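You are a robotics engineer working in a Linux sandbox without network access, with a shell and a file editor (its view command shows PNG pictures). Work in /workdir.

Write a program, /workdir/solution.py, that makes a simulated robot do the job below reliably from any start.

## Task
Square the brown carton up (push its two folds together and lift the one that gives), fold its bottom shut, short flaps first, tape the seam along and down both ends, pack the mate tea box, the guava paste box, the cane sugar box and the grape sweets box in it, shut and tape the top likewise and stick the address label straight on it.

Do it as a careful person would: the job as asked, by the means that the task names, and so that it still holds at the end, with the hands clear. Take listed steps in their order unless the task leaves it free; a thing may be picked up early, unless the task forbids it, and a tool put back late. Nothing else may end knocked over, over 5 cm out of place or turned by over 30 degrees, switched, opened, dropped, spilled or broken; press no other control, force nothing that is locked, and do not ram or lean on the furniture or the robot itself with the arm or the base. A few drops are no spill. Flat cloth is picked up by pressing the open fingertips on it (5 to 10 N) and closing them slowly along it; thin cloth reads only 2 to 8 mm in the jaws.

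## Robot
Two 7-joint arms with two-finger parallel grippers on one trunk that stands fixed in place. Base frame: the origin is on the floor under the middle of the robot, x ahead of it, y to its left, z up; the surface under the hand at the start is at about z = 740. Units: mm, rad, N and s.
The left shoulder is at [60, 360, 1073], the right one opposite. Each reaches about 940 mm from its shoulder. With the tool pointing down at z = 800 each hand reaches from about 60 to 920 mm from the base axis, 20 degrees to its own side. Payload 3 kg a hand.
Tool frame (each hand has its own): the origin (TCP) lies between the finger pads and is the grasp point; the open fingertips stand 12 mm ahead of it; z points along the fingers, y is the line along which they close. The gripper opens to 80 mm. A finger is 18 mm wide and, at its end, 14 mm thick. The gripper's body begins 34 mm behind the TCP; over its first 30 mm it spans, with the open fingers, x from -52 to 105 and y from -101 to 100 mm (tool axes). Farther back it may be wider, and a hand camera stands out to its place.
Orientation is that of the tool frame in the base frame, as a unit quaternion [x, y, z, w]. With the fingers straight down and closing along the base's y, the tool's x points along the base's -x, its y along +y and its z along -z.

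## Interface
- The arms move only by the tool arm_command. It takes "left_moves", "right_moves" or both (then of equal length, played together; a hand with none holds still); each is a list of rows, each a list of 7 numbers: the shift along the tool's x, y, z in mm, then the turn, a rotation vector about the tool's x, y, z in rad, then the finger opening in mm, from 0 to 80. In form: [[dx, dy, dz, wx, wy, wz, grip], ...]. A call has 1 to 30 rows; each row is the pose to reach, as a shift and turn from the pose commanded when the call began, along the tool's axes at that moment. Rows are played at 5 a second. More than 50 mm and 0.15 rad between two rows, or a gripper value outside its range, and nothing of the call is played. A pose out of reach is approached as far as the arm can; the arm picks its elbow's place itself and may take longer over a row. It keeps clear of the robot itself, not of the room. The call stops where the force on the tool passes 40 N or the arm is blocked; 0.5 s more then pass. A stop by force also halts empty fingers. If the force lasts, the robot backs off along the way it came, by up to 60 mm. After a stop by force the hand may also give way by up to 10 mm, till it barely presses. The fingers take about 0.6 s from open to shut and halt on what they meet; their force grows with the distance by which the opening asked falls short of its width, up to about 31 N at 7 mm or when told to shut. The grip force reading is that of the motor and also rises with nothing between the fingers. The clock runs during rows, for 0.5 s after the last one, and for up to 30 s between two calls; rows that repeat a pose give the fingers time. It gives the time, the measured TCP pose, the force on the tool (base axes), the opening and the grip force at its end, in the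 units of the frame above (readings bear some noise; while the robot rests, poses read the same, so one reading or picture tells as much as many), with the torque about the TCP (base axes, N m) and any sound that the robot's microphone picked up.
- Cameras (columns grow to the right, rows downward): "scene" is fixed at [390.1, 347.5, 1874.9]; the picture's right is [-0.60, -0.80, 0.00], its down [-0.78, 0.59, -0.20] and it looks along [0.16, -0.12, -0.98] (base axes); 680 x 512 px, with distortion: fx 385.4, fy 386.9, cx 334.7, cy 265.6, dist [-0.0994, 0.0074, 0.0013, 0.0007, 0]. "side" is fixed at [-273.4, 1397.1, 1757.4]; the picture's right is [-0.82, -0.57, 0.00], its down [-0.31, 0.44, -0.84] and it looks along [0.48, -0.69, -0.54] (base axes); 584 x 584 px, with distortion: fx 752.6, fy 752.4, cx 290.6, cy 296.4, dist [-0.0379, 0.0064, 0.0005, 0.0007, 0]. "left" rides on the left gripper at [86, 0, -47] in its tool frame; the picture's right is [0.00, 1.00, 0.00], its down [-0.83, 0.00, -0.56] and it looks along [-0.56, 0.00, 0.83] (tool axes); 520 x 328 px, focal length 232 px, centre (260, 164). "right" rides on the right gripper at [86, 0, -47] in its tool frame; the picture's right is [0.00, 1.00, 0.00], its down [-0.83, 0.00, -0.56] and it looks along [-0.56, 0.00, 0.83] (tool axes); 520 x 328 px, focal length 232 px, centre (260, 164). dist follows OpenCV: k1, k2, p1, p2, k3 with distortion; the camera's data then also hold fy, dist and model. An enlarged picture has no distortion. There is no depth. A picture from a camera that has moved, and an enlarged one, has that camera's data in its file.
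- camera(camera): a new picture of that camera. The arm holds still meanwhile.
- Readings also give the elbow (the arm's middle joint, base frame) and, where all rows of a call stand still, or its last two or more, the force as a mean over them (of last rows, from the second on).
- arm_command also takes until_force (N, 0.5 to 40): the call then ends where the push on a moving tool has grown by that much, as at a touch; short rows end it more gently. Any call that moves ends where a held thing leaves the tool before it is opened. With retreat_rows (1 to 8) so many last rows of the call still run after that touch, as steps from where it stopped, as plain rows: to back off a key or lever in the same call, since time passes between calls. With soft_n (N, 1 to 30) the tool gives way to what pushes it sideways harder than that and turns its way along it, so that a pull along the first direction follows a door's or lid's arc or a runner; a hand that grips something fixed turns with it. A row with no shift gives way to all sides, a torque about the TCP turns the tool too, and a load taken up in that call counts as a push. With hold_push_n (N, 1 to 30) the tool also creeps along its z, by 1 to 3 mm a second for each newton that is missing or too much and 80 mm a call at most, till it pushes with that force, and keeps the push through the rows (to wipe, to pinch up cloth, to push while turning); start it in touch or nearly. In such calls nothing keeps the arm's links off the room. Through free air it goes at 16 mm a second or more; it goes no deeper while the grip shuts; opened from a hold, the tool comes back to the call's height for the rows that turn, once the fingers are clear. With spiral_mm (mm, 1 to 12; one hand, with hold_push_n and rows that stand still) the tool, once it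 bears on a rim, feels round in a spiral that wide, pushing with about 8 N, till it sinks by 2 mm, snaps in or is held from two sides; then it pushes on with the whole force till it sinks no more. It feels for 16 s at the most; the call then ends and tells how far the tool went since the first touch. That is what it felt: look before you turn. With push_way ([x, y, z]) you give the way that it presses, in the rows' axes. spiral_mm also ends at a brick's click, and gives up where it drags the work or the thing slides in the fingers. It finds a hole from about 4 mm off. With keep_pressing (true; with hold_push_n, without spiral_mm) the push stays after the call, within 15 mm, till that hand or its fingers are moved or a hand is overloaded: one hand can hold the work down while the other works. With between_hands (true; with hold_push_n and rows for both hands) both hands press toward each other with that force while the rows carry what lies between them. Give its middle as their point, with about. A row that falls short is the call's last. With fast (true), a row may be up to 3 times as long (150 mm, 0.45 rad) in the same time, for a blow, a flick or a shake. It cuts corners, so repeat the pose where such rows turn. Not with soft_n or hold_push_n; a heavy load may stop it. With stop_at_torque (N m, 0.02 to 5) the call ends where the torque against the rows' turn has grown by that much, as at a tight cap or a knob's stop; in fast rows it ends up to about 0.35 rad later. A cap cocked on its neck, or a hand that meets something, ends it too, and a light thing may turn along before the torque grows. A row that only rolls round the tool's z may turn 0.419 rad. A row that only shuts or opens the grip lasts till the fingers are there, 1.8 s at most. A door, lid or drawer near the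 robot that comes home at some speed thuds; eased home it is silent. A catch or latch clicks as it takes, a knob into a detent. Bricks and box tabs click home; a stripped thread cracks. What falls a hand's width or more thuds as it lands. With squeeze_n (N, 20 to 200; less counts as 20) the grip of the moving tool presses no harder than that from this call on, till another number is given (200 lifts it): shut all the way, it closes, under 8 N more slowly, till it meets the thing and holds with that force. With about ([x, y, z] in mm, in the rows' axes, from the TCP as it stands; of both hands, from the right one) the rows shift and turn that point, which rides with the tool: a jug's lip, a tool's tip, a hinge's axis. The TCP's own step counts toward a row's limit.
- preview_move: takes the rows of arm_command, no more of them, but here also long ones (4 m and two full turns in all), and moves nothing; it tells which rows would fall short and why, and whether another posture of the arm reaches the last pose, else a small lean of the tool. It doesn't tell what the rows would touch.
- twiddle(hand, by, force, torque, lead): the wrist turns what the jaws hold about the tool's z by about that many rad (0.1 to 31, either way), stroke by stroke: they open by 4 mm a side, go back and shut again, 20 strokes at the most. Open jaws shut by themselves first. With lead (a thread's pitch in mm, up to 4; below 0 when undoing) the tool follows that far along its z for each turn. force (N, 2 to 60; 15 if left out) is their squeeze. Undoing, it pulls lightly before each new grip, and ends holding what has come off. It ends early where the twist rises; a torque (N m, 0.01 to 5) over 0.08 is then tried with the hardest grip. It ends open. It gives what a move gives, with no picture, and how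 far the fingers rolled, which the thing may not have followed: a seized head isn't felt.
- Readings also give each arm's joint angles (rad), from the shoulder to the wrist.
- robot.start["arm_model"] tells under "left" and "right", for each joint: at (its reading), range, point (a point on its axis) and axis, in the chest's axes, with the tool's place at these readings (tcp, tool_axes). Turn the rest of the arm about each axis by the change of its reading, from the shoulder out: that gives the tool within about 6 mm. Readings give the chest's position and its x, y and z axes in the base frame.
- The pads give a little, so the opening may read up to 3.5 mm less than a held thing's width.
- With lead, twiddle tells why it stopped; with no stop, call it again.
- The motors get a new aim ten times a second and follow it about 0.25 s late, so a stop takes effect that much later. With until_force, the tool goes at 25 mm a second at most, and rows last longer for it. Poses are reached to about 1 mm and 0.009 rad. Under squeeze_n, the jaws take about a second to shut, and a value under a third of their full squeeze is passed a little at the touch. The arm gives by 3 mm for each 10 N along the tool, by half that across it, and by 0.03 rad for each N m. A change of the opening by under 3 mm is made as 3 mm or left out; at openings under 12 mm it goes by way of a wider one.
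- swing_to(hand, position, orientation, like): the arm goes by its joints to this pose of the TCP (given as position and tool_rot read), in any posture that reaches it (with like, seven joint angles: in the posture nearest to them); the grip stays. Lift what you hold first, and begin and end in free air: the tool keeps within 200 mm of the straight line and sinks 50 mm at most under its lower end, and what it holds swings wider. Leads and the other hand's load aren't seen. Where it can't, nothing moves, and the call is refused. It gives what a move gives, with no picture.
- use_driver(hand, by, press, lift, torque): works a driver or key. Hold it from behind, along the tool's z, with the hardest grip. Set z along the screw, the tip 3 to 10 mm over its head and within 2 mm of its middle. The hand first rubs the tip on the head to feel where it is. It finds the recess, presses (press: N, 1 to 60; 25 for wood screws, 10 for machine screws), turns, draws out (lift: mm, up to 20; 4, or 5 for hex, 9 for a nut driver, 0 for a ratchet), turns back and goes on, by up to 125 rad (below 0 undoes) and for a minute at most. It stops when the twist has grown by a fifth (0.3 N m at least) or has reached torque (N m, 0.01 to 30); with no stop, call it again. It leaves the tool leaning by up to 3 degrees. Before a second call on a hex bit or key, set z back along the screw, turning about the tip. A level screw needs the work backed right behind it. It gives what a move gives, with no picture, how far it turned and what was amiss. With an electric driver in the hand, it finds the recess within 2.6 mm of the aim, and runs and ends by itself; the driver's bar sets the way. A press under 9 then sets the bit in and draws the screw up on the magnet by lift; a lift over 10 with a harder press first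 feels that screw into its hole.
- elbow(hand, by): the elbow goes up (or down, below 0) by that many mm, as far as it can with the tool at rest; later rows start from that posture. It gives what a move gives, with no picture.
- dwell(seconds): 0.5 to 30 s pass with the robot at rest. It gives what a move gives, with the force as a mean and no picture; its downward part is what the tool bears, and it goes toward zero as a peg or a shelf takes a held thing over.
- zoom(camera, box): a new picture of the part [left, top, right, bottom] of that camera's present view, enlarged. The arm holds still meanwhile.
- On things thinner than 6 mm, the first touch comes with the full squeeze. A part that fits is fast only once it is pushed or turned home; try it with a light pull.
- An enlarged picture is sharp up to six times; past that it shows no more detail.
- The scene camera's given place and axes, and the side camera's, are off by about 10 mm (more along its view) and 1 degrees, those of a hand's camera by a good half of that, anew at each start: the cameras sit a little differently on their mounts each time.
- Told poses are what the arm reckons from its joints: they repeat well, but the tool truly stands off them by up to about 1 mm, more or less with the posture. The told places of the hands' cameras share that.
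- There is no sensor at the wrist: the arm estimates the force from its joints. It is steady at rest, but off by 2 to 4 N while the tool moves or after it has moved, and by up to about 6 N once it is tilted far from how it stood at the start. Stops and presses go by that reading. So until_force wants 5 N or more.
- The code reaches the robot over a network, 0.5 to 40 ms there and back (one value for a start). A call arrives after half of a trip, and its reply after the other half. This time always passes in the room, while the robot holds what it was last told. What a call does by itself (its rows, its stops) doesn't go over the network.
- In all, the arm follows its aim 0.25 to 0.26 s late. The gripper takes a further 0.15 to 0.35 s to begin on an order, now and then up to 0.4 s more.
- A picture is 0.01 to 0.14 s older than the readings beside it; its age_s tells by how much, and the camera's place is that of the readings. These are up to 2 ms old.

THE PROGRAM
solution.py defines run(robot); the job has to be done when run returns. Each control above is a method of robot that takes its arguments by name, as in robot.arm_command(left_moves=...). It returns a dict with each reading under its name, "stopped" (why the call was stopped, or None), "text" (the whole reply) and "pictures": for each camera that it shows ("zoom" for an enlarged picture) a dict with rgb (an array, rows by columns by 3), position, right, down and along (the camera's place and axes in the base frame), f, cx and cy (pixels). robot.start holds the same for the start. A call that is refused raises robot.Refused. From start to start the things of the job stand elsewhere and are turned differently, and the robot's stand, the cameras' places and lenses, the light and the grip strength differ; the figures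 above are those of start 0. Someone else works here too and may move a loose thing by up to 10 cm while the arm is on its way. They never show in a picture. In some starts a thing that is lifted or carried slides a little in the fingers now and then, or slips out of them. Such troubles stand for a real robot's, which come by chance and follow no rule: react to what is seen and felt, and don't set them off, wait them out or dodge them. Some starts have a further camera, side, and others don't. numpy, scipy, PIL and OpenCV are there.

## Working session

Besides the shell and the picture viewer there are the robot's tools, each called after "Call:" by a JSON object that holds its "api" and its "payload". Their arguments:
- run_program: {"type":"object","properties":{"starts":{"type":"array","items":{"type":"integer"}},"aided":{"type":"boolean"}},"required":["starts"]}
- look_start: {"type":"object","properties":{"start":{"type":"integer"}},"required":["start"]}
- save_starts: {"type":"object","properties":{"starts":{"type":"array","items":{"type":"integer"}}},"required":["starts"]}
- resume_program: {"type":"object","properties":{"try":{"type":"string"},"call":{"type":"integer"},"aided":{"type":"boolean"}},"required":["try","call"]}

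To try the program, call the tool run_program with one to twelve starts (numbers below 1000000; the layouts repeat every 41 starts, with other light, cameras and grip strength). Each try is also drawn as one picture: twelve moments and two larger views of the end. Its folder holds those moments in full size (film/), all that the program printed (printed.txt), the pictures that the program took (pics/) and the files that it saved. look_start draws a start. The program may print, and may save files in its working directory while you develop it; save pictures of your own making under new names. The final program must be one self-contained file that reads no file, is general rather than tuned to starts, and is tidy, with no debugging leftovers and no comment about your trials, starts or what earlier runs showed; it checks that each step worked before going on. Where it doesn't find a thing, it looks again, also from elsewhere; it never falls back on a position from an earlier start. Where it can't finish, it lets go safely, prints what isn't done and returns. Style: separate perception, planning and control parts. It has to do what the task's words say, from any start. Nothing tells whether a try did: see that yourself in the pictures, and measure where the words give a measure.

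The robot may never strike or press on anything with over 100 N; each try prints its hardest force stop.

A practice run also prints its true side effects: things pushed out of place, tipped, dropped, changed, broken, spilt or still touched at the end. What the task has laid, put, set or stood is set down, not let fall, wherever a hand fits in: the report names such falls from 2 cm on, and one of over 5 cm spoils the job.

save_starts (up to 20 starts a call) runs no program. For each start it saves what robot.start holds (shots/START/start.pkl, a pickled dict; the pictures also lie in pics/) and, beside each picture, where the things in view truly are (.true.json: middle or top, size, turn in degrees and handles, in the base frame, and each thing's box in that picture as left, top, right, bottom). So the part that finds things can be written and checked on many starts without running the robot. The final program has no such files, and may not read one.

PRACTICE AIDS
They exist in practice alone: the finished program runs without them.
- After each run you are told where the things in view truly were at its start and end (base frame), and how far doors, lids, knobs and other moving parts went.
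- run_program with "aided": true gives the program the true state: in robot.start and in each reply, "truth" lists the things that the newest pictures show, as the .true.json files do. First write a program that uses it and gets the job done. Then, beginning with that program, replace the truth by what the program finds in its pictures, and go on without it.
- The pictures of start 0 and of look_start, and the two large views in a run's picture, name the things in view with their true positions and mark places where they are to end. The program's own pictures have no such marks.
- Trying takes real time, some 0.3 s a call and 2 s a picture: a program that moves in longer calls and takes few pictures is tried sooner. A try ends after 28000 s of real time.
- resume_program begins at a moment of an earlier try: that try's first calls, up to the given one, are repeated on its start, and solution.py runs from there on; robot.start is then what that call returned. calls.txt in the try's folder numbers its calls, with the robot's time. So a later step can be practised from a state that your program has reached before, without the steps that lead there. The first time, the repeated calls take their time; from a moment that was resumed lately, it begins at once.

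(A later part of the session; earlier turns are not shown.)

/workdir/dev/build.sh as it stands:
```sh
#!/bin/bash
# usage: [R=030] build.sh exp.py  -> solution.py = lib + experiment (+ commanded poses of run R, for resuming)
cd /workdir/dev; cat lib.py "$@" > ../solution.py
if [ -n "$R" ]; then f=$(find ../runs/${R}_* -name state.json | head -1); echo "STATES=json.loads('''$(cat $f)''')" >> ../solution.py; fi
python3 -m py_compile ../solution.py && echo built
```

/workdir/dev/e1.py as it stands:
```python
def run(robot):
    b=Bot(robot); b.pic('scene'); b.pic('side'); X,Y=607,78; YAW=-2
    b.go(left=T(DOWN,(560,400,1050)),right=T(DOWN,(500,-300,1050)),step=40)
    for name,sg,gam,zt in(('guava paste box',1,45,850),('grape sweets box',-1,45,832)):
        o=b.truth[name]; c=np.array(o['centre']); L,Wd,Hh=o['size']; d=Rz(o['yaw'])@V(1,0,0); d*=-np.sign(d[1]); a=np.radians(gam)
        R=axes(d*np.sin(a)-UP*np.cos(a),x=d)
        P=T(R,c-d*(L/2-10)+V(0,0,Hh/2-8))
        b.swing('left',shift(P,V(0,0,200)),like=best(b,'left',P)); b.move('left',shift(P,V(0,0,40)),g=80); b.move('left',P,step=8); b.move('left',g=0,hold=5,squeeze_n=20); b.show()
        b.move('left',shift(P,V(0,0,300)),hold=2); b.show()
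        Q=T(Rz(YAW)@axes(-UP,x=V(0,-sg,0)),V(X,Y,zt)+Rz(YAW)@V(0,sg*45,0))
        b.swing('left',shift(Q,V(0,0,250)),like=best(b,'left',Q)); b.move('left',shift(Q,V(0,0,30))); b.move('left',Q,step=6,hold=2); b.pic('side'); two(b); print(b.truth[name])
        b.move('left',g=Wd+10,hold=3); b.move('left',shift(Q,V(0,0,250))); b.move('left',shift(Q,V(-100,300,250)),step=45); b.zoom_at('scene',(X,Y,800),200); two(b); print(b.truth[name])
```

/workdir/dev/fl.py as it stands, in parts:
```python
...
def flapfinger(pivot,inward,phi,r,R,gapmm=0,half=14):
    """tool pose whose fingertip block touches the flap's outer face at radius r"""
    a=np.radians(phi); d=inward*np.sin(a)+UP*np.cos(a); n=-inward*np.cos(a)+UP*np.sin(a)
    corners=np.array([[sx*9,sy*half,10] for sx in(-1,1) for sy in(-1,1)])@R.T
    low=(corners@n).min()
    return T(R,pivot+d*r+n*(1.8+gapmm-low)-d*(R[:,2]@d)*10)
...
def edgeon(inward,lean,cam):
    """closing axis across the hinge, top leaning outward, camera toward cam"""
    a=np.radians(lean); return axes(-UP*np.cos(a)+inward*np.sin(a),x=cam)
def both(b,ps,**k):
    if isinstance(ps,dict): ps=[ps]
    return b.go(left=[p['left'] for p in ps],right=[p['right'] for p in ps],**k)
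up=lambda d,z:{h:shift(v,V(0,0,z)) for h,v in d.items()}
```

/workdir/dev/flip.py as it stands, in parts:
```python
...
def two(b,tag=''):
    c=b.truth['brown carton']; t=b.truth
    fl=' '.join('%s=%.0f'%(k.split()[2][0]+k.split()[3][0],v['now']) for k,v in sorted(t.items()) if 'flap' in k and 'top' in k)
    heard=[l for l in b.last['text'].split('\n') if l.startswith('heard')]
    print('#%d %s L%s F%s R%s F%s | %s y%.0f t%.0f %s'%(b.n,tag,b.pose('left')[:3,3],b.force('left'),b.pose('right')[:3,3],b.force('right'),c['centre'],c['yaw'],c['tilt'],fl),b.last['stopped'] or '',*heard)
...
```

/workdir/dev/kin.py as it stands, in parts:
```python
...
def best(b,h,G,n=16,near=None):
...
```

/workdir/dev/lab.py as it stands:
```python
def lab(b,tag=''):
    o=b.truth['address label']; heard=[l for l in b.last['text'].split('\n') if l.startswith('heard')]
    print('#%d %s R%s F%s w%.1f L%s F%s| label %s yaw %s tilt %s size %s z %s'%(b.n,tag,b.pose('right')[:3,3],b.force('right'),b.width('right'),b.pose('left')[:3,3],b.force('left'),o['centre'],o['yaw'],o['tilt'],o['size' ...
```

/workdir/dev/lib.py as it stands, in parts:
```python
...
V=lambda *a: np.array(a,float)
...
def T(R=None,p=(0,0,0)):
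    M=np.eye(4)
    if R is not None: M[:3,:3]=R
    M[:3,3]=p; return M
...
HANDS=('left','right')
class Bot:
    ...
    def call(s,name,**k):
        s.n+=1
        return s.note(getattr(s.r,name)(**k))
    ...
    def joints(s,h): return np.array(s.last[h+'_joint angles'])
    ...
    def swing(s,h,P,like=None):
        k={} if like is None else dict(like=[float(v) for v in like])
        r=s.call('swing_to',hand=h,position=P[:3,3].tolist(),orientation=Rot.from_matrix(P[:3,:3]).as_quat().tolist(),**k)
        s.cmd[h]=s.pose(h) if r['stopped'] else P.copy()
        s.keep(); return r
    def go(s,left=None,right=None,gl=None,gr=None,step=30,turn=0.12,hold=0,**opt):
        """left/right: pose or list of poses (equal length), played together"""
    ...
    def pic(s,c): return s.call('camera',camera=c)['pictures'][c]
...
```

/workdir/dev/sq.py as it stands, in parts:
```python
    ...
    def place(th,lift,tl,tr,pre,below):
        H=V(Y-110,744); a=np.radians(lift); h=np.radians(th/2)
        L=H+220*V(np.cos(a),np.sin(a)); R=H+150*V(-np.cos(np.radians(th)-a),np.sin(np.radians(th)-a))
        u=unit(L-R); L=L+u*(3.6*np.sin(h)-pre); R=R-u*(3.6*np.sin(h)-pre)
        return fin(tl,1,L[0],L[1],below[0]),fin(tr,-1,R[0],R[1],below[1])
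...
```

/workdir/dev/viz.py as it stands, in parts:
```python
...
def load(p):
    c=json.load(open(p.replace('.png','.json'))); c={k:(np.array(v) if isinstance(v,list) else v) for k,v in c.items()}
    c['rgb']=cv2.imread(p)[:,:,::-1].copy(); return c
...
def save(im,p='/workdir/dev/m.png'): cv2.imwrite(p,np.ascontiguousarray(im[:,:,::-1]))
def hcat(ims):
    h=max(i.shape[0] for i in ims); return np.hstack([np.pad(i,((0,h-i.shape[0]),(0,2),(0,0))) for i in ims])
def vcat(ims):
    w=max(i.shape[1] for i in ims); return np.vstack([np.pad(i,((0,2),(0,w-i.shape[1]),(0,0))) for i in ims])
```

Call:
{"api": "resume_program", "payload": {"try": "045_start0", "call": 234, "aided": true}}

```text
start 0: the program crashed; ended at 411 s after 3 calls; force stops 0; side effects: none; picture: runs/046_start0/film.png
truly, at the start (base frame, mm): brown carton middle [575.0, 155.0, 742.0], turned -90.0 degrees; mate tea box middle [506.0, 385.0, 759.0], turned -136.0 degrees; brown carton inside top [520.0, 155.0, 818.0], turned -90.0 degrees; guava paste box middle [439.0, 528.0, 757.0], turned 87.0 degrees; cane sugar box middle [619.0, 355.0, 755.0], turned -63.0 degrees; grape sweets box middle [719.0, 391.0, 756.0], turned 103.0 degrees; address label middle [565.0, -370.0, 815.0], turned -90.0 degrees; brown carton back top flap middle [674.0, 5.0, 751.0], turned to 0.0 degrees (shut 90.0, open 0.0); brown carton back wall middle [575.0, 5.0, 751.0], turned to 178.0 degrees (shut 90.0, open 0.0); red tape gun middle [614.0, -218.0, 769.0], turned 5.0 degrees; brown carton back bottom flap middle [476.0, 5.0, 751.0], turned to 0.0 degrees (shut 90.0, open 0.0); brown carton front top flap middle [674.0, 155.0, 742.0], turned to 0.0 degrees (shut 90.0, open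 0.0); brown carton left top flap middle [670.0, 190.0, 748.0], turned to 0.0 degrees (shut 90.0, open 0.0); brown carton left bottom flap middle [480.0, 190.0, 748.0], turned to 0.0 degrees (shut 90.0, open 0.0); table football ball middle [557.0, 554.0, 763.0], turned -176.0 degrees; brown carton left wall middle [575.0, 190.0, 748.0], turned to 2.0 degrees (shut 90.0, open 0.0)
truly, at the end (base frame, mm): brown carton middle [683.0, 75.0, 802.0], turned -92.0 degrees; mate tea box middle [505.0, 386.0, 759.0], turned -136.0 degrees; brown carton inside top [607.0, 78.0, 748.0], turned -92.0 degrees; guava paste box middle [439.0, 528.0, 757.0], turned 87.0 degrees; cane sugar box middle [619.0, 355.0, 755.0], turned -63.0 degrees; grape sweets box middle [719.0, 391.0, 756.0], turned 103.0 degrees; address label middle [565.0, -370.0, 815.0], turned -90.0 degrees; brown carton left top flap middle [611.0, 187.0, 897.0], turned to 1.3 degrees (shut 90.0, open 0.0); brown carton right top flap middle [602.0, -35.0, 897.0], turned to 1.3 degrees (shut 90.0, open 0.0); brown carton left wall middle [611.0, 188.0, 802.0], turned to 88.9 degrees (shut 90.0, open 0.0); brown carton front top flap middle [714.0, 73.0, 886.0], turned to -52.2 degrees (shut 90.0, open 0.0); brown carton back top flap middle [499.0, 79.0, 886.0], turned to -52.8 degrees (shut 90.0, open 0.0); brown carton right wall middle [602.0, -35.0, 802.0], turned to 88.9 degrees (shut 90.0, open 0.0); brown carton back wall middle [530.0, 78.0, 802.0], turned to 91.1 degrees (shut 90.0, open 0.0); brown carton left bottom flap middle [610.0, 150.0, 746.0], turned to 89.9 degrees (shut 90.0, open 0.0); red tape gun middle [617.0, -223.0, 769.0], turned 7.0 degrees
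truly, parts that move: brown carton back top flap turns from 90 (shut) to 0 (open) degrees: 0 at the start, -101.9 to 1.1 on the way, -52.8 at the end; brown carton back wall turns from 90 (shut) to 0 (open) degrees: 178 at the start, 91.1 to 178 on the way, 91.1 at the end; brown carton back bottom flap turns from 90 (shut) to 0 (open) degrees: 0 at the start, 0 to 90.2 on the way, 90.2 at the end; brown carton front top flap turns from 90 (shut) to 0 (open) degrees: 0 at the start, -102.5 to 1.2 on the way, -52.2 at the end; brown carton left top flap turns from 90 (shut) to 0 (open) degrees: 0 at the start, 0 to 1.3 on the way, 1.3 at the end; brown carton left bottom flap turns from 90 (shut) to 0 (open) degrees: 0 at the start, 0 to 89.9 on the way, 89.9 at the end; brown carton left wall turns from 90 (shut) to 0 (open) degrees: 2 at the start, 2 to 88.9 on the way, 88.9 at the end; brown carton right top flap turns from 90 (shut) to 0 (open) degrees: 1.3 at the start, 1.3 to 1.3 on the way, 1.3 at the end
   SHORT left 168 1.68
#3  t=411 l p=[ 632.9  249.4 1035.9] F=[ 0.4  0.3 -0.8] w=80.0 | r p=[ 502.6 -126.  1036.3] F=[ 1.3  0.8 -2.9] w=80.0  ['left hand out of reach, approached as far as the arm can: row 13 (row 13: joint 7 at its end (1 is at the shoulder); short by 4.0 mm and 0.052 rad)']
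Traceback (most recent call last):
  File "solution.py", line 222, in run
    b.go(left=T(DOWN,(560,400,1050)),right=T(DOWN,(500,-300,1050)),step=40)
    ~~~~^^^^^^^^^^^^^^^^^^^^^^^^^^^^^^^^^^^^^^^^^^^^^^^^^^^^^^^^^^^^^^^^^^^
  File "solution.py", line 98, in go
    print('   SHORT',h,'%.0f %.2f'%(d,an)); s.show(); s.cmd[h]=s.pose(h); raise RuntimeError('short')
                                                                          ^^^^^^^^^^^^^^^^^^^^^^^^^^^
RuntimeError: short
```

```bash
cd /workdir; sed -i 's|b.go(left=T(DOWN,(560,400,1050)),right=T(DOWN,(500,-300,1050)),step=40)|b.go(left=shift(b.cmd["left"],V(-100,300,50)),right=shift(b.cmd["right"],V(50,-350,50)),step=40)|' dev/e1.py; R=045 dev/build.sh arm.py kin.py fl.py gun.py flip.py lab.py e1.py
```

```text
built
```

Call:
{"api": "resume_program", "payload": {"try": "045_start0", "call": 234, "aided": true}}

```text
start 0: the program ran to its end; ended at 468 s after 30 calls; force stops 0; side effects: parcel guava was dropped, not set down; guava paste box was let fall 5 cm into its place; grape sweets box was let fall 4 cm into its place; picture: runs/047_start0/film.png
truly, at the start (base frame, mm): brown carton middle [575.0, 155.0, 742.0], turned -90.0 degrees; mate tea box middle [506.0, 385.0, 759.0], turned -136.0 degrees; brown carton inside top [520.0, 155.0, 818.0], turned -90.0 degrees; guava paste box middle [439.0, 528.0, 757.0], turned 87.0 degrees; cane sugar box middle [619.0, 355.0, 755.0], turned -63.0 degrees; grape sweets box middle [719.0, 391.0, 756.0], turned 103.0 degrees; address label middle [565.0, -370.0, 815.0], turned -90.0 degrees; brown carton back top flap middle [674.0, 5.0, 751.0], turned to 0.0 degrees (shut 90.0, open 0.0); brown carton back wall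 middle [575.0, 5.0, 751.0], turned to 178.0 degrees (shut 90.0, open 0.0); red tape gun middle [614.0, -218.0, 769.0], turned 5.0 degrees; brown carton back bottom flap middle [476.0, 5.0, 751.0], turned to 0.0 degrees (shut 90.0, open 0.0); brown carton front top flap middle [674.0, 155.0, 742.0], turned to 0.0 degrees (shut 90.0, open 0.0); brown carton left top flap middle [670.0, 190.0, 748.0], turned to 0.0 degrees (shut 90.0, open 0.0); brown carton left bottom flap middle [480.0, 190.0, 748.0], turned to 0.0 degrees (shut 90.0, open 0.0); table football ball middle [557.0, 554.0, 763.0], turned -176.0 degrees; brown carton left wall middle [575.0, 190.0, 748.0], turned to 2.0 degrees (shut 90.0, open 0.0)
truly, at the end (base frame, mm): brown carton middle [682.0, 83.0, 802.0], turned -93.0 degrees; mate tea box middle [505.0, 386.0, 759.0], turned -136.0 degrees; brown carton inside top [605.0, 87.0, 748.0], turned -93.0 degrees; guava paste box middle [597.0, 137.0, 764.0], turned 93.0 degrees; cane sugar box middle [619.0, 355.0, 755.0], turned -63.0 degrees; grape sweets box middle [610.0, 24.0, 763.0], turned -88.0 degrees; address label middle [565.0, -370.0, 815.0], turned -90.0 degrees; brown carton left top flap middle [611.0, 196.0, 897.0], turned to 1.3 degrees (shut 90.0, open 0.0); label feeder middle [591.0, -370.0, 777.0], turned -90.0 degrees; brown carton back top flap middle [498.0, 90.0, 886.0], turned to -52.7 degrees (shut 90.0, open 0.0); brown carton left wall middle [611.0, 197.0, 802.0], turned to 88.9 degrees (shut 90.0, open 0.0); red tape gun middle [617.0, -223.0, 769.0], turned 7.0 degrees; brown carton right top flap middle [600.0, -26.0, 897.0], turned to 1.2 degrees (shut 90.0, open 0.0); brown carton back wall middle [528.0,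 88.0, 802.0], turned to 91.1 degrees (shut 90.0, open 0.0); brown carton front top flap middle [712.0, 81.0, 886.0], turned to -52.2 degrees (shut 90.0, open 0.0); table football ball middle [557.0, 554.0, 763.0], turned -176.0 degrees
truly, parts that move: brown carton back top flap turns from 90 (shut) to 0 (open) degrees: 0 at the start, -52.8 to 0 on the way, -52.7 at the end; brown carton back wall turns from 90 (shut) to 0 (open) degrees: 178 at the start, 91.1 to 178 on the way, 91.1 at the end; brown carton back bottom flap turns from 90 (shut) to 0 (open) degrees: 0 at the start, 0 to 90.2 on the way, 90.1 at the end; brown carton front top flap turns from 90 (shut) to 0 (open) degrees: 0 at the start, -61.3 to 0 on the way, -52.2 at the end; brown carton left top flap turns from 90 (shut) to 0 (open) degrees: 0 at the start, 0 to 1.3 on the way, 1.3 at the end; brown carton left bottom flap turns from 90 (shut) to 0 (open) degrees: 0 at the start, 0 to 89.9 on the way, 89.8 at the end; brown carton left wall turns from 90 (shut) to 0 (open) degrees: 2 at the start, 2 to 88.9 on the way, 88.9 at the end; brown carton right top flap turns from 90 (shut) to 0 (open) degrees: 1.3 at the start, 1.2 to 1.3 on the way, 1.2 at the end
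#7  t=423 l p=[441.3 565.6 766.5] F=[ 0.1 -1.4 -2.5] w=52.3 | r p=[ 555.1 -313.9 1073.9] F=[ 0.7 -0.1 -2.9] w=80.0  
#8  t=426 l p=[ 440.9  565.6 1065.8] F=[ 0.8 -2.1 -5.4] w=52.3 | r p=[ 555.1 -313.9 1074. ] F=[ 0.5 -1.2 -2.4] w=80.0  
#12  L[608.9 122.9 849.4] F[-0.6  1.  -2.5] R[ 555.4 -313.9 1074.1] F[ 1.7 -0.3 -2.7] | [683.0, 75.0, 802.0] y-92 t90 bt=-53 ft=-52 lt=1 rt=1 
{'name': 'guava paste box', 'centre': [608.0, 102.0, 816.0], 'size': [95.0, 54.0, 34.0], 'yaw': 87.0, 'tilt': 45, 'foot_top_z': [771.0, 862.0]}
#17  L[ 508.8  423.4 1099.8] F[ 0.   0.  -1.3] R[ 555.6 -314.3 1073.8] F[ 0.3 -1.7 -2.3] | [683.0, 79.0, 802.0] y-93 t90 bt=-53 ft=-52 lt=1 rt=1 
{'name': 'guava paste box', 'centre': [597.0, 131.0, 764.0], 'size': [95.0, 54.0, 34.0], 'yaw': 93.0, 'tilt': 0, 'foot_top_z': [747.0, 781.0]}
#21  t=449 l p=[710.5 427.7 764.2] F=[ 0.6 -0.2 -3.1] w=47.1 | r p=[ 555.4 -314.3 1074. ] F=[ 0.5 -2.1 -2.7] w=80.0  
#22  t=452 l p=[ 710.2  427.9 1063.9] F=[ 0.4  0.4 -3.9] w=47.1 | r p=[ 555.4 -314.2 1074. ] F=[ 1.4 -2.2 -3.5] w=80.0  
#26  L[606.5  28.9 839.9] F[ 0.4 -4.5 12.5] R[ 555.2 -314.4 1074.1] F[ 2.4 -0.4 -1. ] | [682.0, 83.0, 802.0] y-93 t90 bt=-53 ft=-61 lt=1 rt=1 
{'name': 'grape sweets box', 'centre': [607.0, 51.0, 810.0], 'size': [95.0, 50.0, 32.0], 'yaw': -92.0, 'tilt': 40, 'foot_top_z': [767.0, 853.0]}
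#30  L[ 505.7  332.8 1082. ] F[-1.1  0.6 -0.5] R[ 555.3 -314.2 1074. ] F[ 1.8 -0.8 -3.3] | [682.0, 83.0, 802.0] y-93 t90 bt=-53 ft=-52 lt=1 rt=1 
{'name': 'grape sweets box', 'centre': [610.0, 24.0, 763.0], 'size': [95.0, 50.0, 32.0], 'yaw': -88.0, 'tilt': 0, 'foot_top_z': [747.0, 779.0]}
```

```bash
cd /workdir
ls runs/024_start0 runs/028_start0; cat dev/e2.py | head -60; ls runs/024_start0/pics | tail -30 | grep png
```

```text
runs/024_start0:
calls.txt
film
film.png
pics
printed.txt
solution.py

runs/028_start0:
calls.txt
film
film.png
pics
printed.txt
solution.py
def run(robot):
    b=Bot(robot)
    g=V(522,-243,769); G=T(Rz(5),g); n=app(G,(215,-10,29))
    b.move('right',look_pose(n,(0,0,-1),170,down=(1,0,0)),step=45); b.pic('right'); b.zoom('right',[150,40,370,250])
    b.move('right',look_pose(n-V(0,0,29),(0.25,-.6,-.75),190,down=(1,0,0)),step=45); b.zoom('right',[150,60,370,250])
114_zoom.png
115_side.png
130_side.png
131_zoom.png
140_zoom.png
146_zoom.png
```

```bash
cd /workdir; for r in 019 021 022 024 028 029 034 035; do echo "--- $r"; sed -n '/^def run/,$p' runs/${r}_start0/solution.py | grep -v '^STATES' | cut -c1-330; done
```

```text
--- 019
def run(robot):
    b=Bot(robot)
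    b.go(left=shift(b.cmd['left'],V(0,30,150)),right=shift(b.cmd['right'],V(0,-30,80)))
    b.swing('left',T(Rz(-90)@DOWN,(560,330,1100)))
    b.pic('scene'); b.carton()
    f=b.truth['brown carton back bottom flap']['centre']
    G=T(axes(V(1,0,0),x=V(0,-1,0)),(f[0]-38+22,f[1],f[2]))
    b.move("right",shift(b.cmd["right"],V(-60,0,150))); b.swing("right",shift(G,V(-30,-60,220)),like=[1.11,0.61,0.05,2.1,-1.97,1.42,1.16]); b.move("right",[shift(G,V(-60,0,150)),shift(G,V(-60,0,0))]); b.show()
    b.move('right',G,g=50,step=15,hold=1); b.move('right',g=0,hold=3); b.show(); b.carton()
    P=shift(G,V(0,0,120)); b.move('right',P,step=15,hold=2); b.show(); b.carton()
    b.zoom_at('side',(550,100,900),300)
    Q=T(Ry(90)@G[:3,:3],(600,40,1060)); b.move('right',Q,hold=2); b.show(); b.carton()
    Q=T(DOWN,(600,-10,1020)); b.move('right',Q,hold=2); b.show(); b.carton()
    b.zoom_at('side',(550,100,900),300)
    b.move('right',T(DOWN,(600,-10,740+274-22)),step=5,hold=2); b.show(); b.carton()
    b.move('right',g=40,hold=2); b.show(); b.carton()
    b.move('right',T(DOWN,(600,-10,1100)),hold=2); b.pic('right'); b.carton()
    b.zoom_at('side',(600,60,900),300); b.carton()
    for k,v in b.fresh.items():
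        if 'carton' in k: print(v)
--- 021
def run(robot):
    b=Bot(robot)
    R=b.cmd['right'][:3,:3]
    b.move('right',T(R,(670,40,1020))); b.move('right',T(R,(670,40,992)),step=5,hold=1); b.move('right',g=30,hold=2)
    b.move('right',T(R,(670,40,1100))); b.move('right',T(DOWN,(600,-200,1100)),g=0); b.move('left',T(DOWN,(600,300,1100)),g=0)
    b.pic('scene'); b.carton()
    for k in('left bottom','right bottom','back bottom'): print(flap(b,k))
--- 022
def run(robot):
    b=Bot(robot); b.pic('side'); b.carton()
    pl=V(595-15,165,933); pr=V(595+15,-59,933)
    il=V(0,-1,0); ir=V(0,1,0); cam=V(-1,0,0)
    def P(phi,gap=0):
        r=np.interp(phi,[0,60,90,140],[55,50,40,32]); lean=50
        return dict(left=flapfinger(pl,il,phi,r,edgeon(il,lean,cam),gap),right=flapfinger(pr,ir,phi,r,edgeon(ir,lean,cam),gap))
    both(b,up(P(0,30),100)); both(b,P(0,30)); both(b,P(0,6),step=8)
    now=0
    for top in (10,25,50,90,110,130):
        for phi in np.arange(now+15,top,15).tolist()+[top]:
            both(b,P(phi),step=8,hold=1)
        b.show(top); b.carton()
        if top in(90,130): b.zoom_at('side',(600,60,930),250)
        now=max(0,top*.45-5)
        both(b,[P(p,0 if p>now else 3) for p in np.linspace(top,now,5)],step=8,hold=2); b.show('back %d'%now); b.carton()
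    both(b,up(P(now,25),80)); b.carton()
    b.call('dwell',seconds=15); b.carton()
    b.zoom_at('side',(600,60,930),250)
--- 024
def run(robot):
    b=Bot(robot); b.pic('side'); b.carton()
    pl=V(593,165,933); pr=V(595,-59,933)
    il=V(0,-1,0); ir=V(0,1,0); cam=V(-1,0,0)
    def P(phi,gap=0):
        r=np.interp(phi,[0,60,90,120,150],[55,50,40,32,30]); lean=np.interp(phi,[60,110,150],[40,22,10]); yaw=np.interp(phi,[60,100],[10,22])
        return dict(left=flapfinger(pl,il,phi,r,Rz(-yaw)@edgeon(il,lean,cam),gap),right=flapfinger(pr,ir,phi,r,Rz(yaw)@edgeon(ir,lean,cam),gap))
    both(b,P(60,20)); both(b,P(60,2),step=8)
    now=60
    for top in (120,135,150):
        for phi in np.arange(now+15,top,15).tolist()+[top]:
            both(b,P(phi),step=6,hold=1)
        b.show(top); b.carton()
        if top in(135,150): b.zoom_at('side',(600,60,930),250)
        now=top-65
        both(b,[P(p,0 if p>now else 3) for p in np.linspace(top,now,5)],step=8,hold=2); b.show('back %d'%now); b.carton()
    both(b,up(P(now,25),80)); b.carton()
    b.call('dwell',seconds=15); b.carton()
    b.zoom_at('side',(600,60,930),250)
--- 028
def run(robot):
    b=Bot(robot); b.pic('side'); b.pic('scene'); b.carton(); b.show()
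    X,Y,TOP=596,55,939
    near=V(X-75,Y,937); far=V(X+75,Y,937); E=V(1,0,0)
    def P(phi,r,g=0,lf=0):
        return dict(left=flapfinger(far,-E,phi,r,leaned(-E,lf),g,34),right=flapfinger(near,E,phi,r,leaned(E,45),g,34))
    p=P(0,55,12)
    b.go(left=shift(b.cmd['left'],V(0,0,max(0,1100-b.cmd['left'][2,3]))),right=shift(b.cmd['right'],V(0,0,max(0,1100-b.cmd['right'][2,3]))))
    b.go(left=T(Rz(-90)@DOWN,(X+40,Y+150,1100)),right=shift(p['right'],V(-20,-100,100)),gl=40,gr=40); b.show()
    both(b,up(p,80)); b.show(); print(b.joints('left'),b.joints('right'))
    both(b,p,step=15); b.show(); b.pic('side')
    for phi,r,lf in((10,55,0),(30,52,0),(50,48,3),(70,42,6),(88,38,8)):
        both(b,P(phi,r,0,lf),step=7,hold=1); b.show(phi); b.carton()
    b.pic('side')
    both(b,[P(60,42,4,6),P(30,52,8,0)],step=15); b.carton()
    b.go(left=shift(b.cmd['left'],V(0,0,70)),right=shift(b.cmd['right'],V(-30,0,70))); b.carton()
    RL=Rx(-25)@Rz(-90)@DOWN
    b.go(left=tip(RL,(X,Y+60,1050)),right=T(DOWN,(560,-240,1050)),gl=50); b.show()
    b.move('left',tip(RL,(X,Y+60,995))); b.move('left',tip(RL,(X,Y+60,TOP+4)),step=8,hold=1); b.show(); b.carton()
    b.move('left',tip(RL,(X,Y+60,TOP-3)),step=3,hold=2); b.show(); b.carton()
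    b.pic('right'); takegun(b); b.pic('side')
    t=V(0,1,0)
    H=lambda y,z,th: gunpose(t,(X,y,z),th)@GRASP
    b.move('right',shift(b.cmd['right'],V(30,0,100)))
    b.swing('right',H(Y-200,960,20),like=[0.4,-0.05,0.1,2.5,-2.6,1.0,0.0]); b.show(); gunline(b); print(b.joints('right'))
    b.move('right',H(Y-150,885,20),hold=1); b.show(); gunline(b); b.pic('side'); b.pic('scene')
--- 029
def run(robot):
    b=Bot(robot); b.pic('side'); b.carton(); b.show()
    X,Y,TOP=598,57,939
    RL=Rx(-25)@Rz(-90)@DOWN
    b.go(left=tip(RL,(X,Y+60,1050)),right=T(DOWN,(560,-240,1050)),gl=72); b.show(); b.carton()
    b.move('left',tip(RL,(X,Y+60,1005))); b.carton(); b.move('left',tip(RL,(X,Y+60,TOP+8)),step=8,hold=1); b.show(); b.carton()
    b.move('left',tip(RL,(X,Y+60,TOP)),step=3,hold=2); b.show(); b.carton()
    b.pic('right'); takegun(b)
    t=V(0,1,0)
    H=lambda y,z,th: gunpose(t,(X,y,z),th)@GRASP
    b.move('right',shift(b.cmd['right'],V(30,0,100)))
    b.swing('right',H(Y-200,960,20),like=[0.4,-0.05,0.1,2.5,-2.6,1.0,0.0]); b.show(); gunline(b); print(b.joints('right'))
    b.move('right',H(Y-150,885,20),hold=1); b.show(); gunline(b); b.pic('scene')
    W=Y-113.6
    for d in (14,10,6,2):
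        b.move('right',H(W-d,885,20),step=3,hold=2); b.show(d); b.carton()
    gunline(b)
    for z in (900,915,930):
        b.move('right',H(W-4,z,20),step=5,hold=1); b.show(z); b.carton()
    b.zoom_at('scene',(X,Y-100,930),150)
    for a in (30,60,90):
        b.move('right',H(W-6*np.cos(np.radians(a)),TOP-2+6*np.sin(np.radians(a)),20),step=4,hold=1); b.show(a); b.carton()
    for y in (20,40,60):
        b.move('right',H(W+y,TOP+6,20),step=7,hold=1); b.show(y); b.carton()
    b.zoom_at('scene',(X,Y-100,930),150); gunline(b); b.pic('left')
--- 034
def run(robot):
    b=Bot(robot); b.grip['right']=0; b.grip['left']=72; b.pic('side'); b.pic('scene')
    X,Y,TOP=598,57,939
    t=V(0,1,0)
    H=lambda y,z,th: gunpose(t,(X,y,z),th)@GRASP
    RL=Rx(-25)@Rz(-90)@DOWN
    b.cmd['right']=H(Y-150,885,20); b.cmd['left']=tip(RL,(X,Y+60,TOP))
    W=Y-113.6; E=Y+114
    b.go(left=tip(RL,(X,Y+60,TOP-3)),right=H(W-20,878,32),hold=1); brief(b,'free')
    for d in (11,8,5,2):
        b.move('right',H(W-d,878,32),step=3,hold=1); brief(b,d)
    for z,d in ((896,1),(914,0),(930,-1)):
        b.move('right',H(W-d,z,32),step=6,hold=1); brief(b,z)
    b.move('right',[H(W-13,932,32),H(W-12,950,25),H(W-4,956,15),H(W+8,956,5)],step=6,hold=1); brief(b,'over')
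    for z in(951,949,947):
        b.move('right',H(W+8,z,0),step=4,hold=1); brief(b,z)
    for y in(40,70):
        b.move('right',H(W+y,947,5),step=7,hold=1); brief(b,y)
    b.move('left',shift(b.cmd['left'],V(0,0,70)),step=10); brief(b,'let go')
    b.move('left',T(RL,(520,480,1200)),step=45)
    for y,th in((120,-10),(170,-35),(218,-60)):
        b.move('right',H(W+y,946,th),step=7,hold=1); brief(b,y)
    b.move('right',[H(E-4,953,-60),H(E+10,953,-68),H(E+16,945,-75),H(E+17,925,-75)],step=6,hold=1); brief(b,'round'); print(b.joints('right'),b.last['right_elbow'])
    b.pic('side')
--- 035
def run(robot):
    b=Bot(robot); b.pic('scene')
    X,Y,TOP=598,57,939
    t=V(0,1,0)
    H=lambda y,z,th: gunpose(t,(X,y,z),th)@GRASP
    R0=Rz(-90)@DOWN
    W=Y-113.6; E=Y+114
    b.move('left',[tip(R0,(560,300,1200)),tip(R0,(X,Y,1180)),tip(R0,(X,Y,TOP+15))],step=40); b.show(); print(b.joints('left'),b.last['left_elbow'])
    b.move('left',tip(R0,(X,Y,TOP-4)),step=5,hold=1); brief(b,'held'); b.pic('side')
    for d in(9,5,2):
        b.move('right',H(E+d,925,-75),step=3,hold=1); brief(b,d)
    for z in(905,885,875):
        b.move('right',H(E+2,z,-75),step=6,hold=1); brief(b,z)
    for th in(-55,-40):
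        b.move('right',H(E+6,875,th),step=6,turn=.08,hold=1); brief(b,th)
    b.move('right',H(E+30,875,-45),step=6,hold=1); brief(b,'off')
    b.move('right',H(E+60,875,-75),step=10,hold=1); brief(b,'off')
    b.move('left',[tip(R0,(X,Y,1180)),tip(R0,(560,300,1200)),tip(R0,(480,520,1200))],step=40)
    b.move('right',[H(E+60,1000,-60),H(Y,1000,-20),H(Y-250,1000,0)],step=45); brief(b,'back')
    b.zoom_at('side',(X,Y+80,880),150)
    g=V(522,-243,769); P=T(Rz(5),g)@GRASP@T(Rx(12))
    b.swing('right',shift(P,V(0,0,330)),like=[0.2,0.3,0,1.9,0,1,0.2]); b.move('right',shift(P,V(0,0,25)),step=40)
    b.move('right',shift(P,V(0,0,2)),step=5,hold=1); b.show(); b.move('right',g=50,hold=2); b.move('right',local(P,V(0,0,-120))); b.pic('right'); gunline(b)
```

```bash
cd /workdir; cat > dev/e1.py <<'E'
def run(robot):
    b=Bot(robot); b.pic('scene'); b.pic('side'); C=T(Rz(-2.8),(605,86,0))
    il=V(0,-1,0); ir=V(0,1,0); cam=V(-1,0,0)
    def P(phi,gap=0):
        r=np.interp(phi,[0,60,90,120,150],[55,50,40,32,30]); lean=np.interp(phi,[60,110,150],[40,22,10]); yaw=np.interp(phi,[60,100],[10,22])
        return dict(left=C@flapfinger(V(0,112,857),il,phi,r,Rz(-yaw)@edgeon(il,lean,cam),gap),right=C@flapfinger(V(0,-112,857),ir,phi,r,Rz(yaw)@edgeon(ir,lean,cam),gap))
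    b.go(gl=0,gr=0,squeeze_n=200)
    for h in HANDS: b.swing(h,up(P(0,30),200)[h],like=best(b,h,P(60)[h])); print(b.joints(h))
    both(b,P(0,30)); both(b,P(0,4),step=8)
    both(b,[P(p) for p in range(10,121,10)],step=7,hold=1); two(b,'120')
    for wait in(0,10,20,30,60):
        for k in range(int(np.ceil(wait/30))): b.call('dwell',seconds=min(30,wait))
        two(b,'held %d'%wait)
        both(b,[P(p,3) for p in(105,90,75,60)],step=12,hold=2); two(b,'back')
        if wait==60: break
        both(b,[P(p) for p in(75,90,105,120)],step=10,hold=1)
    b.call('dwell',seconds=20); two(b,'later'); b.pic('side')
E
R=047 dev/build.sh arm.py kin.py fl.py gun.py flip.py lab.py e1.py; tail -1 runs/047_start0/calls.txt
```

```text
built
264 468.1 s zoom
```

Call:
{"api": "resume_program", "payload": {"try": "047_start0", "call": 264, "aided": true}}

```text
start 0: the program ran to its end; ended at 644 s after 24 calls; force stops 0; side effects: parcel guava was dropped, not set down; guava paste box was let fall 5 cm into its place; grape sweets box was let fall 4 cm into its place; picture: runs/048_start0/film.png
truly, at the start (base frame, mm): brown carton middle [575.0, 155.0, 742.0], turned -90.0 degrees; mate tea box middle [506.0, 385.0, 759.0], turned -136.0 degrees; brown carton inside top [520.0, 155.0, 818.0], turned -90.0 degrees; guava paste box middle [439.0, 528.0, 757.0], turned 87.0 degrees; cane sugar box middle [619.0, 355.0, 755.0], turned -63.0 degrees; grape sweets box middle [719.0, 391.0, 756.0], turned 103.0 degrees; address label middle [565.0, -370.0, 815.0], turned -90.0 degrees; brown carton back top flap middle [674.0, 5.0, 751.0], turned to 0.0 degrees (shut 90.0, open 0.0); brown carton back wall middle [575.0, 5.0, 751.0], turned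 to 178.0 degrees (shut 90.0, open 0.0); red tape gun middle [614.0, -218.0, 769.0], turned 5.0 degrees; brown carton back bottom flap middle [476.0, 5.0, 751.0], turned to 0.0 degrees (shut 90.0, open 0.0); brown carton front top flap middle [674.0, 155.0, 742.0], turned to 0.0 degrees (shut 90.0, open 0.0); brown carton left top flap middle [670.0, 190.0, 748.0], turned to 0.0 degrees (shut 90.0, open 0.0); brown carton left bottom flap middle [480.0, 190.0, 748.0], turned to 0.0 degrees (shut 90.0, open 0.0); table football ball middle [557.0, 554.0, 763.0], turned -176.0 degrees; brown carton left wall middle [575.0, 190.0, 748.0], turned to 2.0 degrees (shut 90.0, open 0.0)
truly, at the end (base frame, mm): brown carton middle [686.0, 84.0, 802.0], turned -92.0 degrees; mate tea box middle [505.0, 386.0, 759.0], turned -136.0 degrees; brown carton inside top [609.0, 87.0, 748.0], turned -92.0 degrees; guava paste box middle [600.0, 137.0, 764.0], turned 93.0 degrees; cane sugar box middle [619.0, 355.0, 755.0], turned -63.0 degrees; grape sweets box middle [614.0, 25.0, 763.0], turned -87.0 degrees; address label middle [565.0, -370.0, 815.0], turned -90.0 degrees; brown carton right top flap middle [605.0, 10.0, 871.0], turned to 71.9 degrees (shut 90.0, open 0.0); brown carton left top flap middle [613.0, 161.0, 871.0], turned to 71.4 degrees (shut 90.0, open 0.0); brown carton right wall middle [604.0, -26.0, 802.0], turned to 88.8 degrees (shut 90.0, open 0.0); brown carton left wall middle [614.0, 197.0, 802.0], turned to 88.8 degrees (shut 90.0, open 0.0); brown carton back top flap middle [502.0, 89.0, 886.0], turned to -52.6 degrees (shut 90.0, open 0.0); brown carton front top flap middle [716.0, 82.0, 887.0], turned to -52.0 degrees (shut 90.0, open 0.0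); brown carton back wall middle [532.0, 87.0, 802.0], turned to 91.2 degrees (shut 90.0, open 0.0); brown carton right bottom flap middle [605.0, 12.0, 745.0], turned to 89.7 degrees (shut 90.0, open 0.0); brown carton left bottom flap middle [613.0, 159.0, 745.0], turned to 89.7 degrees (shut 90.0, open 0.0)
truly, parts that move: brown carton back top flap turns from 90 (shut) to 0 (open) degrees: 0 at the start, -52.8 to 0 on the way, -52.6 at the end; brown carton back wall turns from 90 (shut) to 0 (open) degrees: 178 at the start, 91.1 to 178 on the way, 91.2 at the end; brown carton back bottom flap turns from 90 (shut) to 0 (open) degrees: 0 at the start, 0 to 90.2 on the way, 90.1 at the end; brown carton front top flap turns from 90 (shut) to 0 (open) degrees: 0 at the start, -61.3 to 0 on the way, -52 at the end; brown carton left top flap turns from 90 (shut) to 0 (open) degrees: 0 at the start, 0 to 119.4 on the way, 71.4 at the end; brown carton left bottom flap turns from 90 (shut) to 0 (open) degrees: 0 at the start, 0 to 89.9 on the way, 89.7 at the end; brown carton left wall turns from 90 (shut) to 0 (open) degrees: 2 at the start, 2 to 88.9 on the way, 88.8 at the end; brown carton right top flap turns from 90 (shut) to 0 (open) degrees: 1.3 at the start, 1.2 to 119.9 on the way, 71.9 at the end
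state restored
[-0.5  0.1  0.5  1.9  0.6  1.4 -0.4]
[-0.5  0.1  0.9  1.9  0.7  1.1 -0.1]
#8 120 L[608.6 163.9 863.7] F[-1.8 -4.1  2. ] R[600.3   7.7 864.6] F[-2.5  3.5  0.7] | [682.0, 84.0, 802.0] y-92 t90 bt=-53 ft=-52 lt=116 rt=118 
#8 held 0 L[608.6 163.9 863.7] F[-1.8 -4.1  2. ] R[600.3   7.7 864.6] F[-2.5  3.5  0.7] | [682.0, 84.0, 802.0] y-92 t90 bt=-53 ft=-52 lt=116 rt=118 
#9 back L[609.4 164.7 896.2] F[ 0.8 -0.7 -2.2] R[601.1   6.4 896.4] F[ 0.  -0.8 -1.8] | [683.0, 84.0, 802.0] y-92 t90 bt=-53 ft=-52 lt=62 rt=61 
#11 held 10 L[608.4 164.7 863.5] F[-2.9 -3.7  4. ] R[600.6   7.3 863.7] F[2.1 6.4 0.5] | [683.0, 84.0, 802.0] y-92 t90 bt=-53 ft=-52 lt=117 rt=120 
#12 back L[609.2 164.3 896.6] F[ 0.3 -0.2 -3. ] R[600.8   6.7 896.7] F[-0.2 -0.6 -1.4] | [683.0, 84.0, 802.0] y-92 t90 bt=-53 ft=-52 lt=70 rt=72 
#14 held 20 L[608.8 165.3 863. ] F[-0.6 -4.5  1.5] R[601.1   7.1 864.2] F[-0.6  4.3  1.9] | [684.0, 84.0, 802.0] y-92 t90 bt=-53 ft=-52 lt=119 rt=119 
#15 back L[608.9 165.1 896.7] F[ 0.9 -0.1 -2.8] R[601.3   6.4 896.8] F[ 1.5 -0.7 -1.6] | [684.0, 84.0, 802.0] y-92 t90 bt=-53 ft=-52 lt=71 rt=72 
#17 held 30 L[608.7 164.9 863. ] F[-1.  -3.   2.1] R[600.8   7.1 864.1] F[-0.8  2.1  2.6] | [685.0, 84.0, 802.0] y-92 t90 bt=-53 ft=-52 lt=119 rt=119 
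#18 back L[609.2 164.7 896.5] F[ 1.7 -1.7 -1.9] R[600.8   7.4 896.4] F[ 0.6 -0.1 -0.6] | [685.0, 84.0, 802.0] y-92 t90 bt=-53 ft=-52 lt=71 rt=72 
#21 held 60 L[608.9 164.8 863.1] F[ 0.9 -3.   1.6] R[600.5   6.6 864. ] F[-1.   5.7  3.9] | [686.0, 84.0, 802.0] y-93 t90 bt=-53 ft=-52 lt=119 rt=120 
#22 back L[608.4 164.4 896.5] F[ 0.6  0.6 -4.1] R[600.5   7.  896.1] F[ 0.3  0.8 -0.8] | [686.0, 84.0, 802.0] y-92 t90 bt=-53 ft=-52 lt=71 rt=72 
#23 later L[608.5 164.4 896.5] F[ 0.8  0.5 -4. ] R[600.5   7.  896.1] F[ 0.5  0.7 -0.8] | [686.0, 84.0, 802.0] y-92 t90 bt=-53 ft=-52 lt=71 rt=72
```

```bash
cd /workdir
python3 - <<'E'
import sys; sys.path.insert(0,'dev')
from viz import *
ims=[cv2.resize(cv2.imread(f'shots/{i}/pics/000_scene.png')[:,:,::-1],(272,205),interpolation=cv2.INTER_AREA) for i in list(range(0,41,2))+[41,42,82,83]]
save(vcat([hcat(ims[i:i+5]) for i in range(0,25,5)]))
import json,glob
for i in range(0,43,4):
    t=[o for f in glob.glob(f'shots/{i}/pics/*.true.json') for o in (lambda t:t['things'] if isinstance(t,dict) else t)(json.load(open(f)))]
    print(i,{o['name'][:8]:(o['size'],o['foot_top_z'][0]) for o in t if o['name'] in('brown carton','mate tea box','cane sugar box')})
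E
```

```text
0 {'brown ca': ([220.0, 121.0, 4.0], 740.0), 'mate tea': ([100.0, 56.0, 38.0], 740.0), 'cane sug': ([90.0, 52.0, 30.0], 740.0)}
4 {'brown ca': ([220.0, 121.0, 4.0], 740.0), 'mate tea': ([100.0, 56.0, 38.0], 740.0), 'cane sug': ([90.0, 52.0, 30.0], 740.0)}
8 {'brown ca': ([220.0, 121.0, 4.0], 740.0), 'mate tea': ([100.0, 56.0, 38.0], 740.0), 'cane sug': ([90.0, 52.0, 30.0], 740.0)}
12 {'brown ca': ([220.0, 121.0, 4.0], 740.0), 'mate tea': ([100.0, 56.0, 38.0], 740.0), 'cane sug': ([90.0, 52.0, 30.0], 740.0)}
16 {'brown ca': ([220.0, 121.0, 4.0], 740.0), 'mate tea': ([100.0, 56.0, 38.0], 740.0), 'cane sug': ([90.0, 52.0, 30.0], 740.0)}
20 {'brown ca': ([220.0, 121.0, 4.0], 740.0), 'mate tea': ([100.0, 56.0, 38.0], 740.0), 'cane sug': ([90.0, 52.0, 30.0], 740.0)}
24 {'brown ca': ([220.0, 121.0, 4.0], 740.0), 'mate tea': ([100.0, 56.0, 38.0], 740.0), 'cane sug': ([90.0, 52.0, 30.0], 740.0)}
28 {'brown ca': ([220.0, 121.0, 4.0], 740.0), 'mate tea': ([100.0, 56.0, 38.0], 740.0), 'cane sug': ([90.0, 52.0, 30.0], 740.0)}
32 {'brown ca': ([220.0, 121.0, 4.0], 740.0), 'mate tea': ([100.0, 56.0, 38.0], 740.0), 'cane sug': ([90.0, 52.0, 30.0], 740.0)}
36 {'brown ca': ([220.0, 121.0, 4.0], 740.0), 'mate tea': ([100.0, 56.0, 38.0], 740.0), 'cane sug': ([90.0, 52.0, 30.0], 740.0)}
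40 {'brown ca': ([220.0, 121.0, 4.0], 740.0), 'mate tea': ([100.0, 56.0, 38.0], 740.0), 'cane sug': ([90.0, 52.0, 30.0], 740.0)}
```

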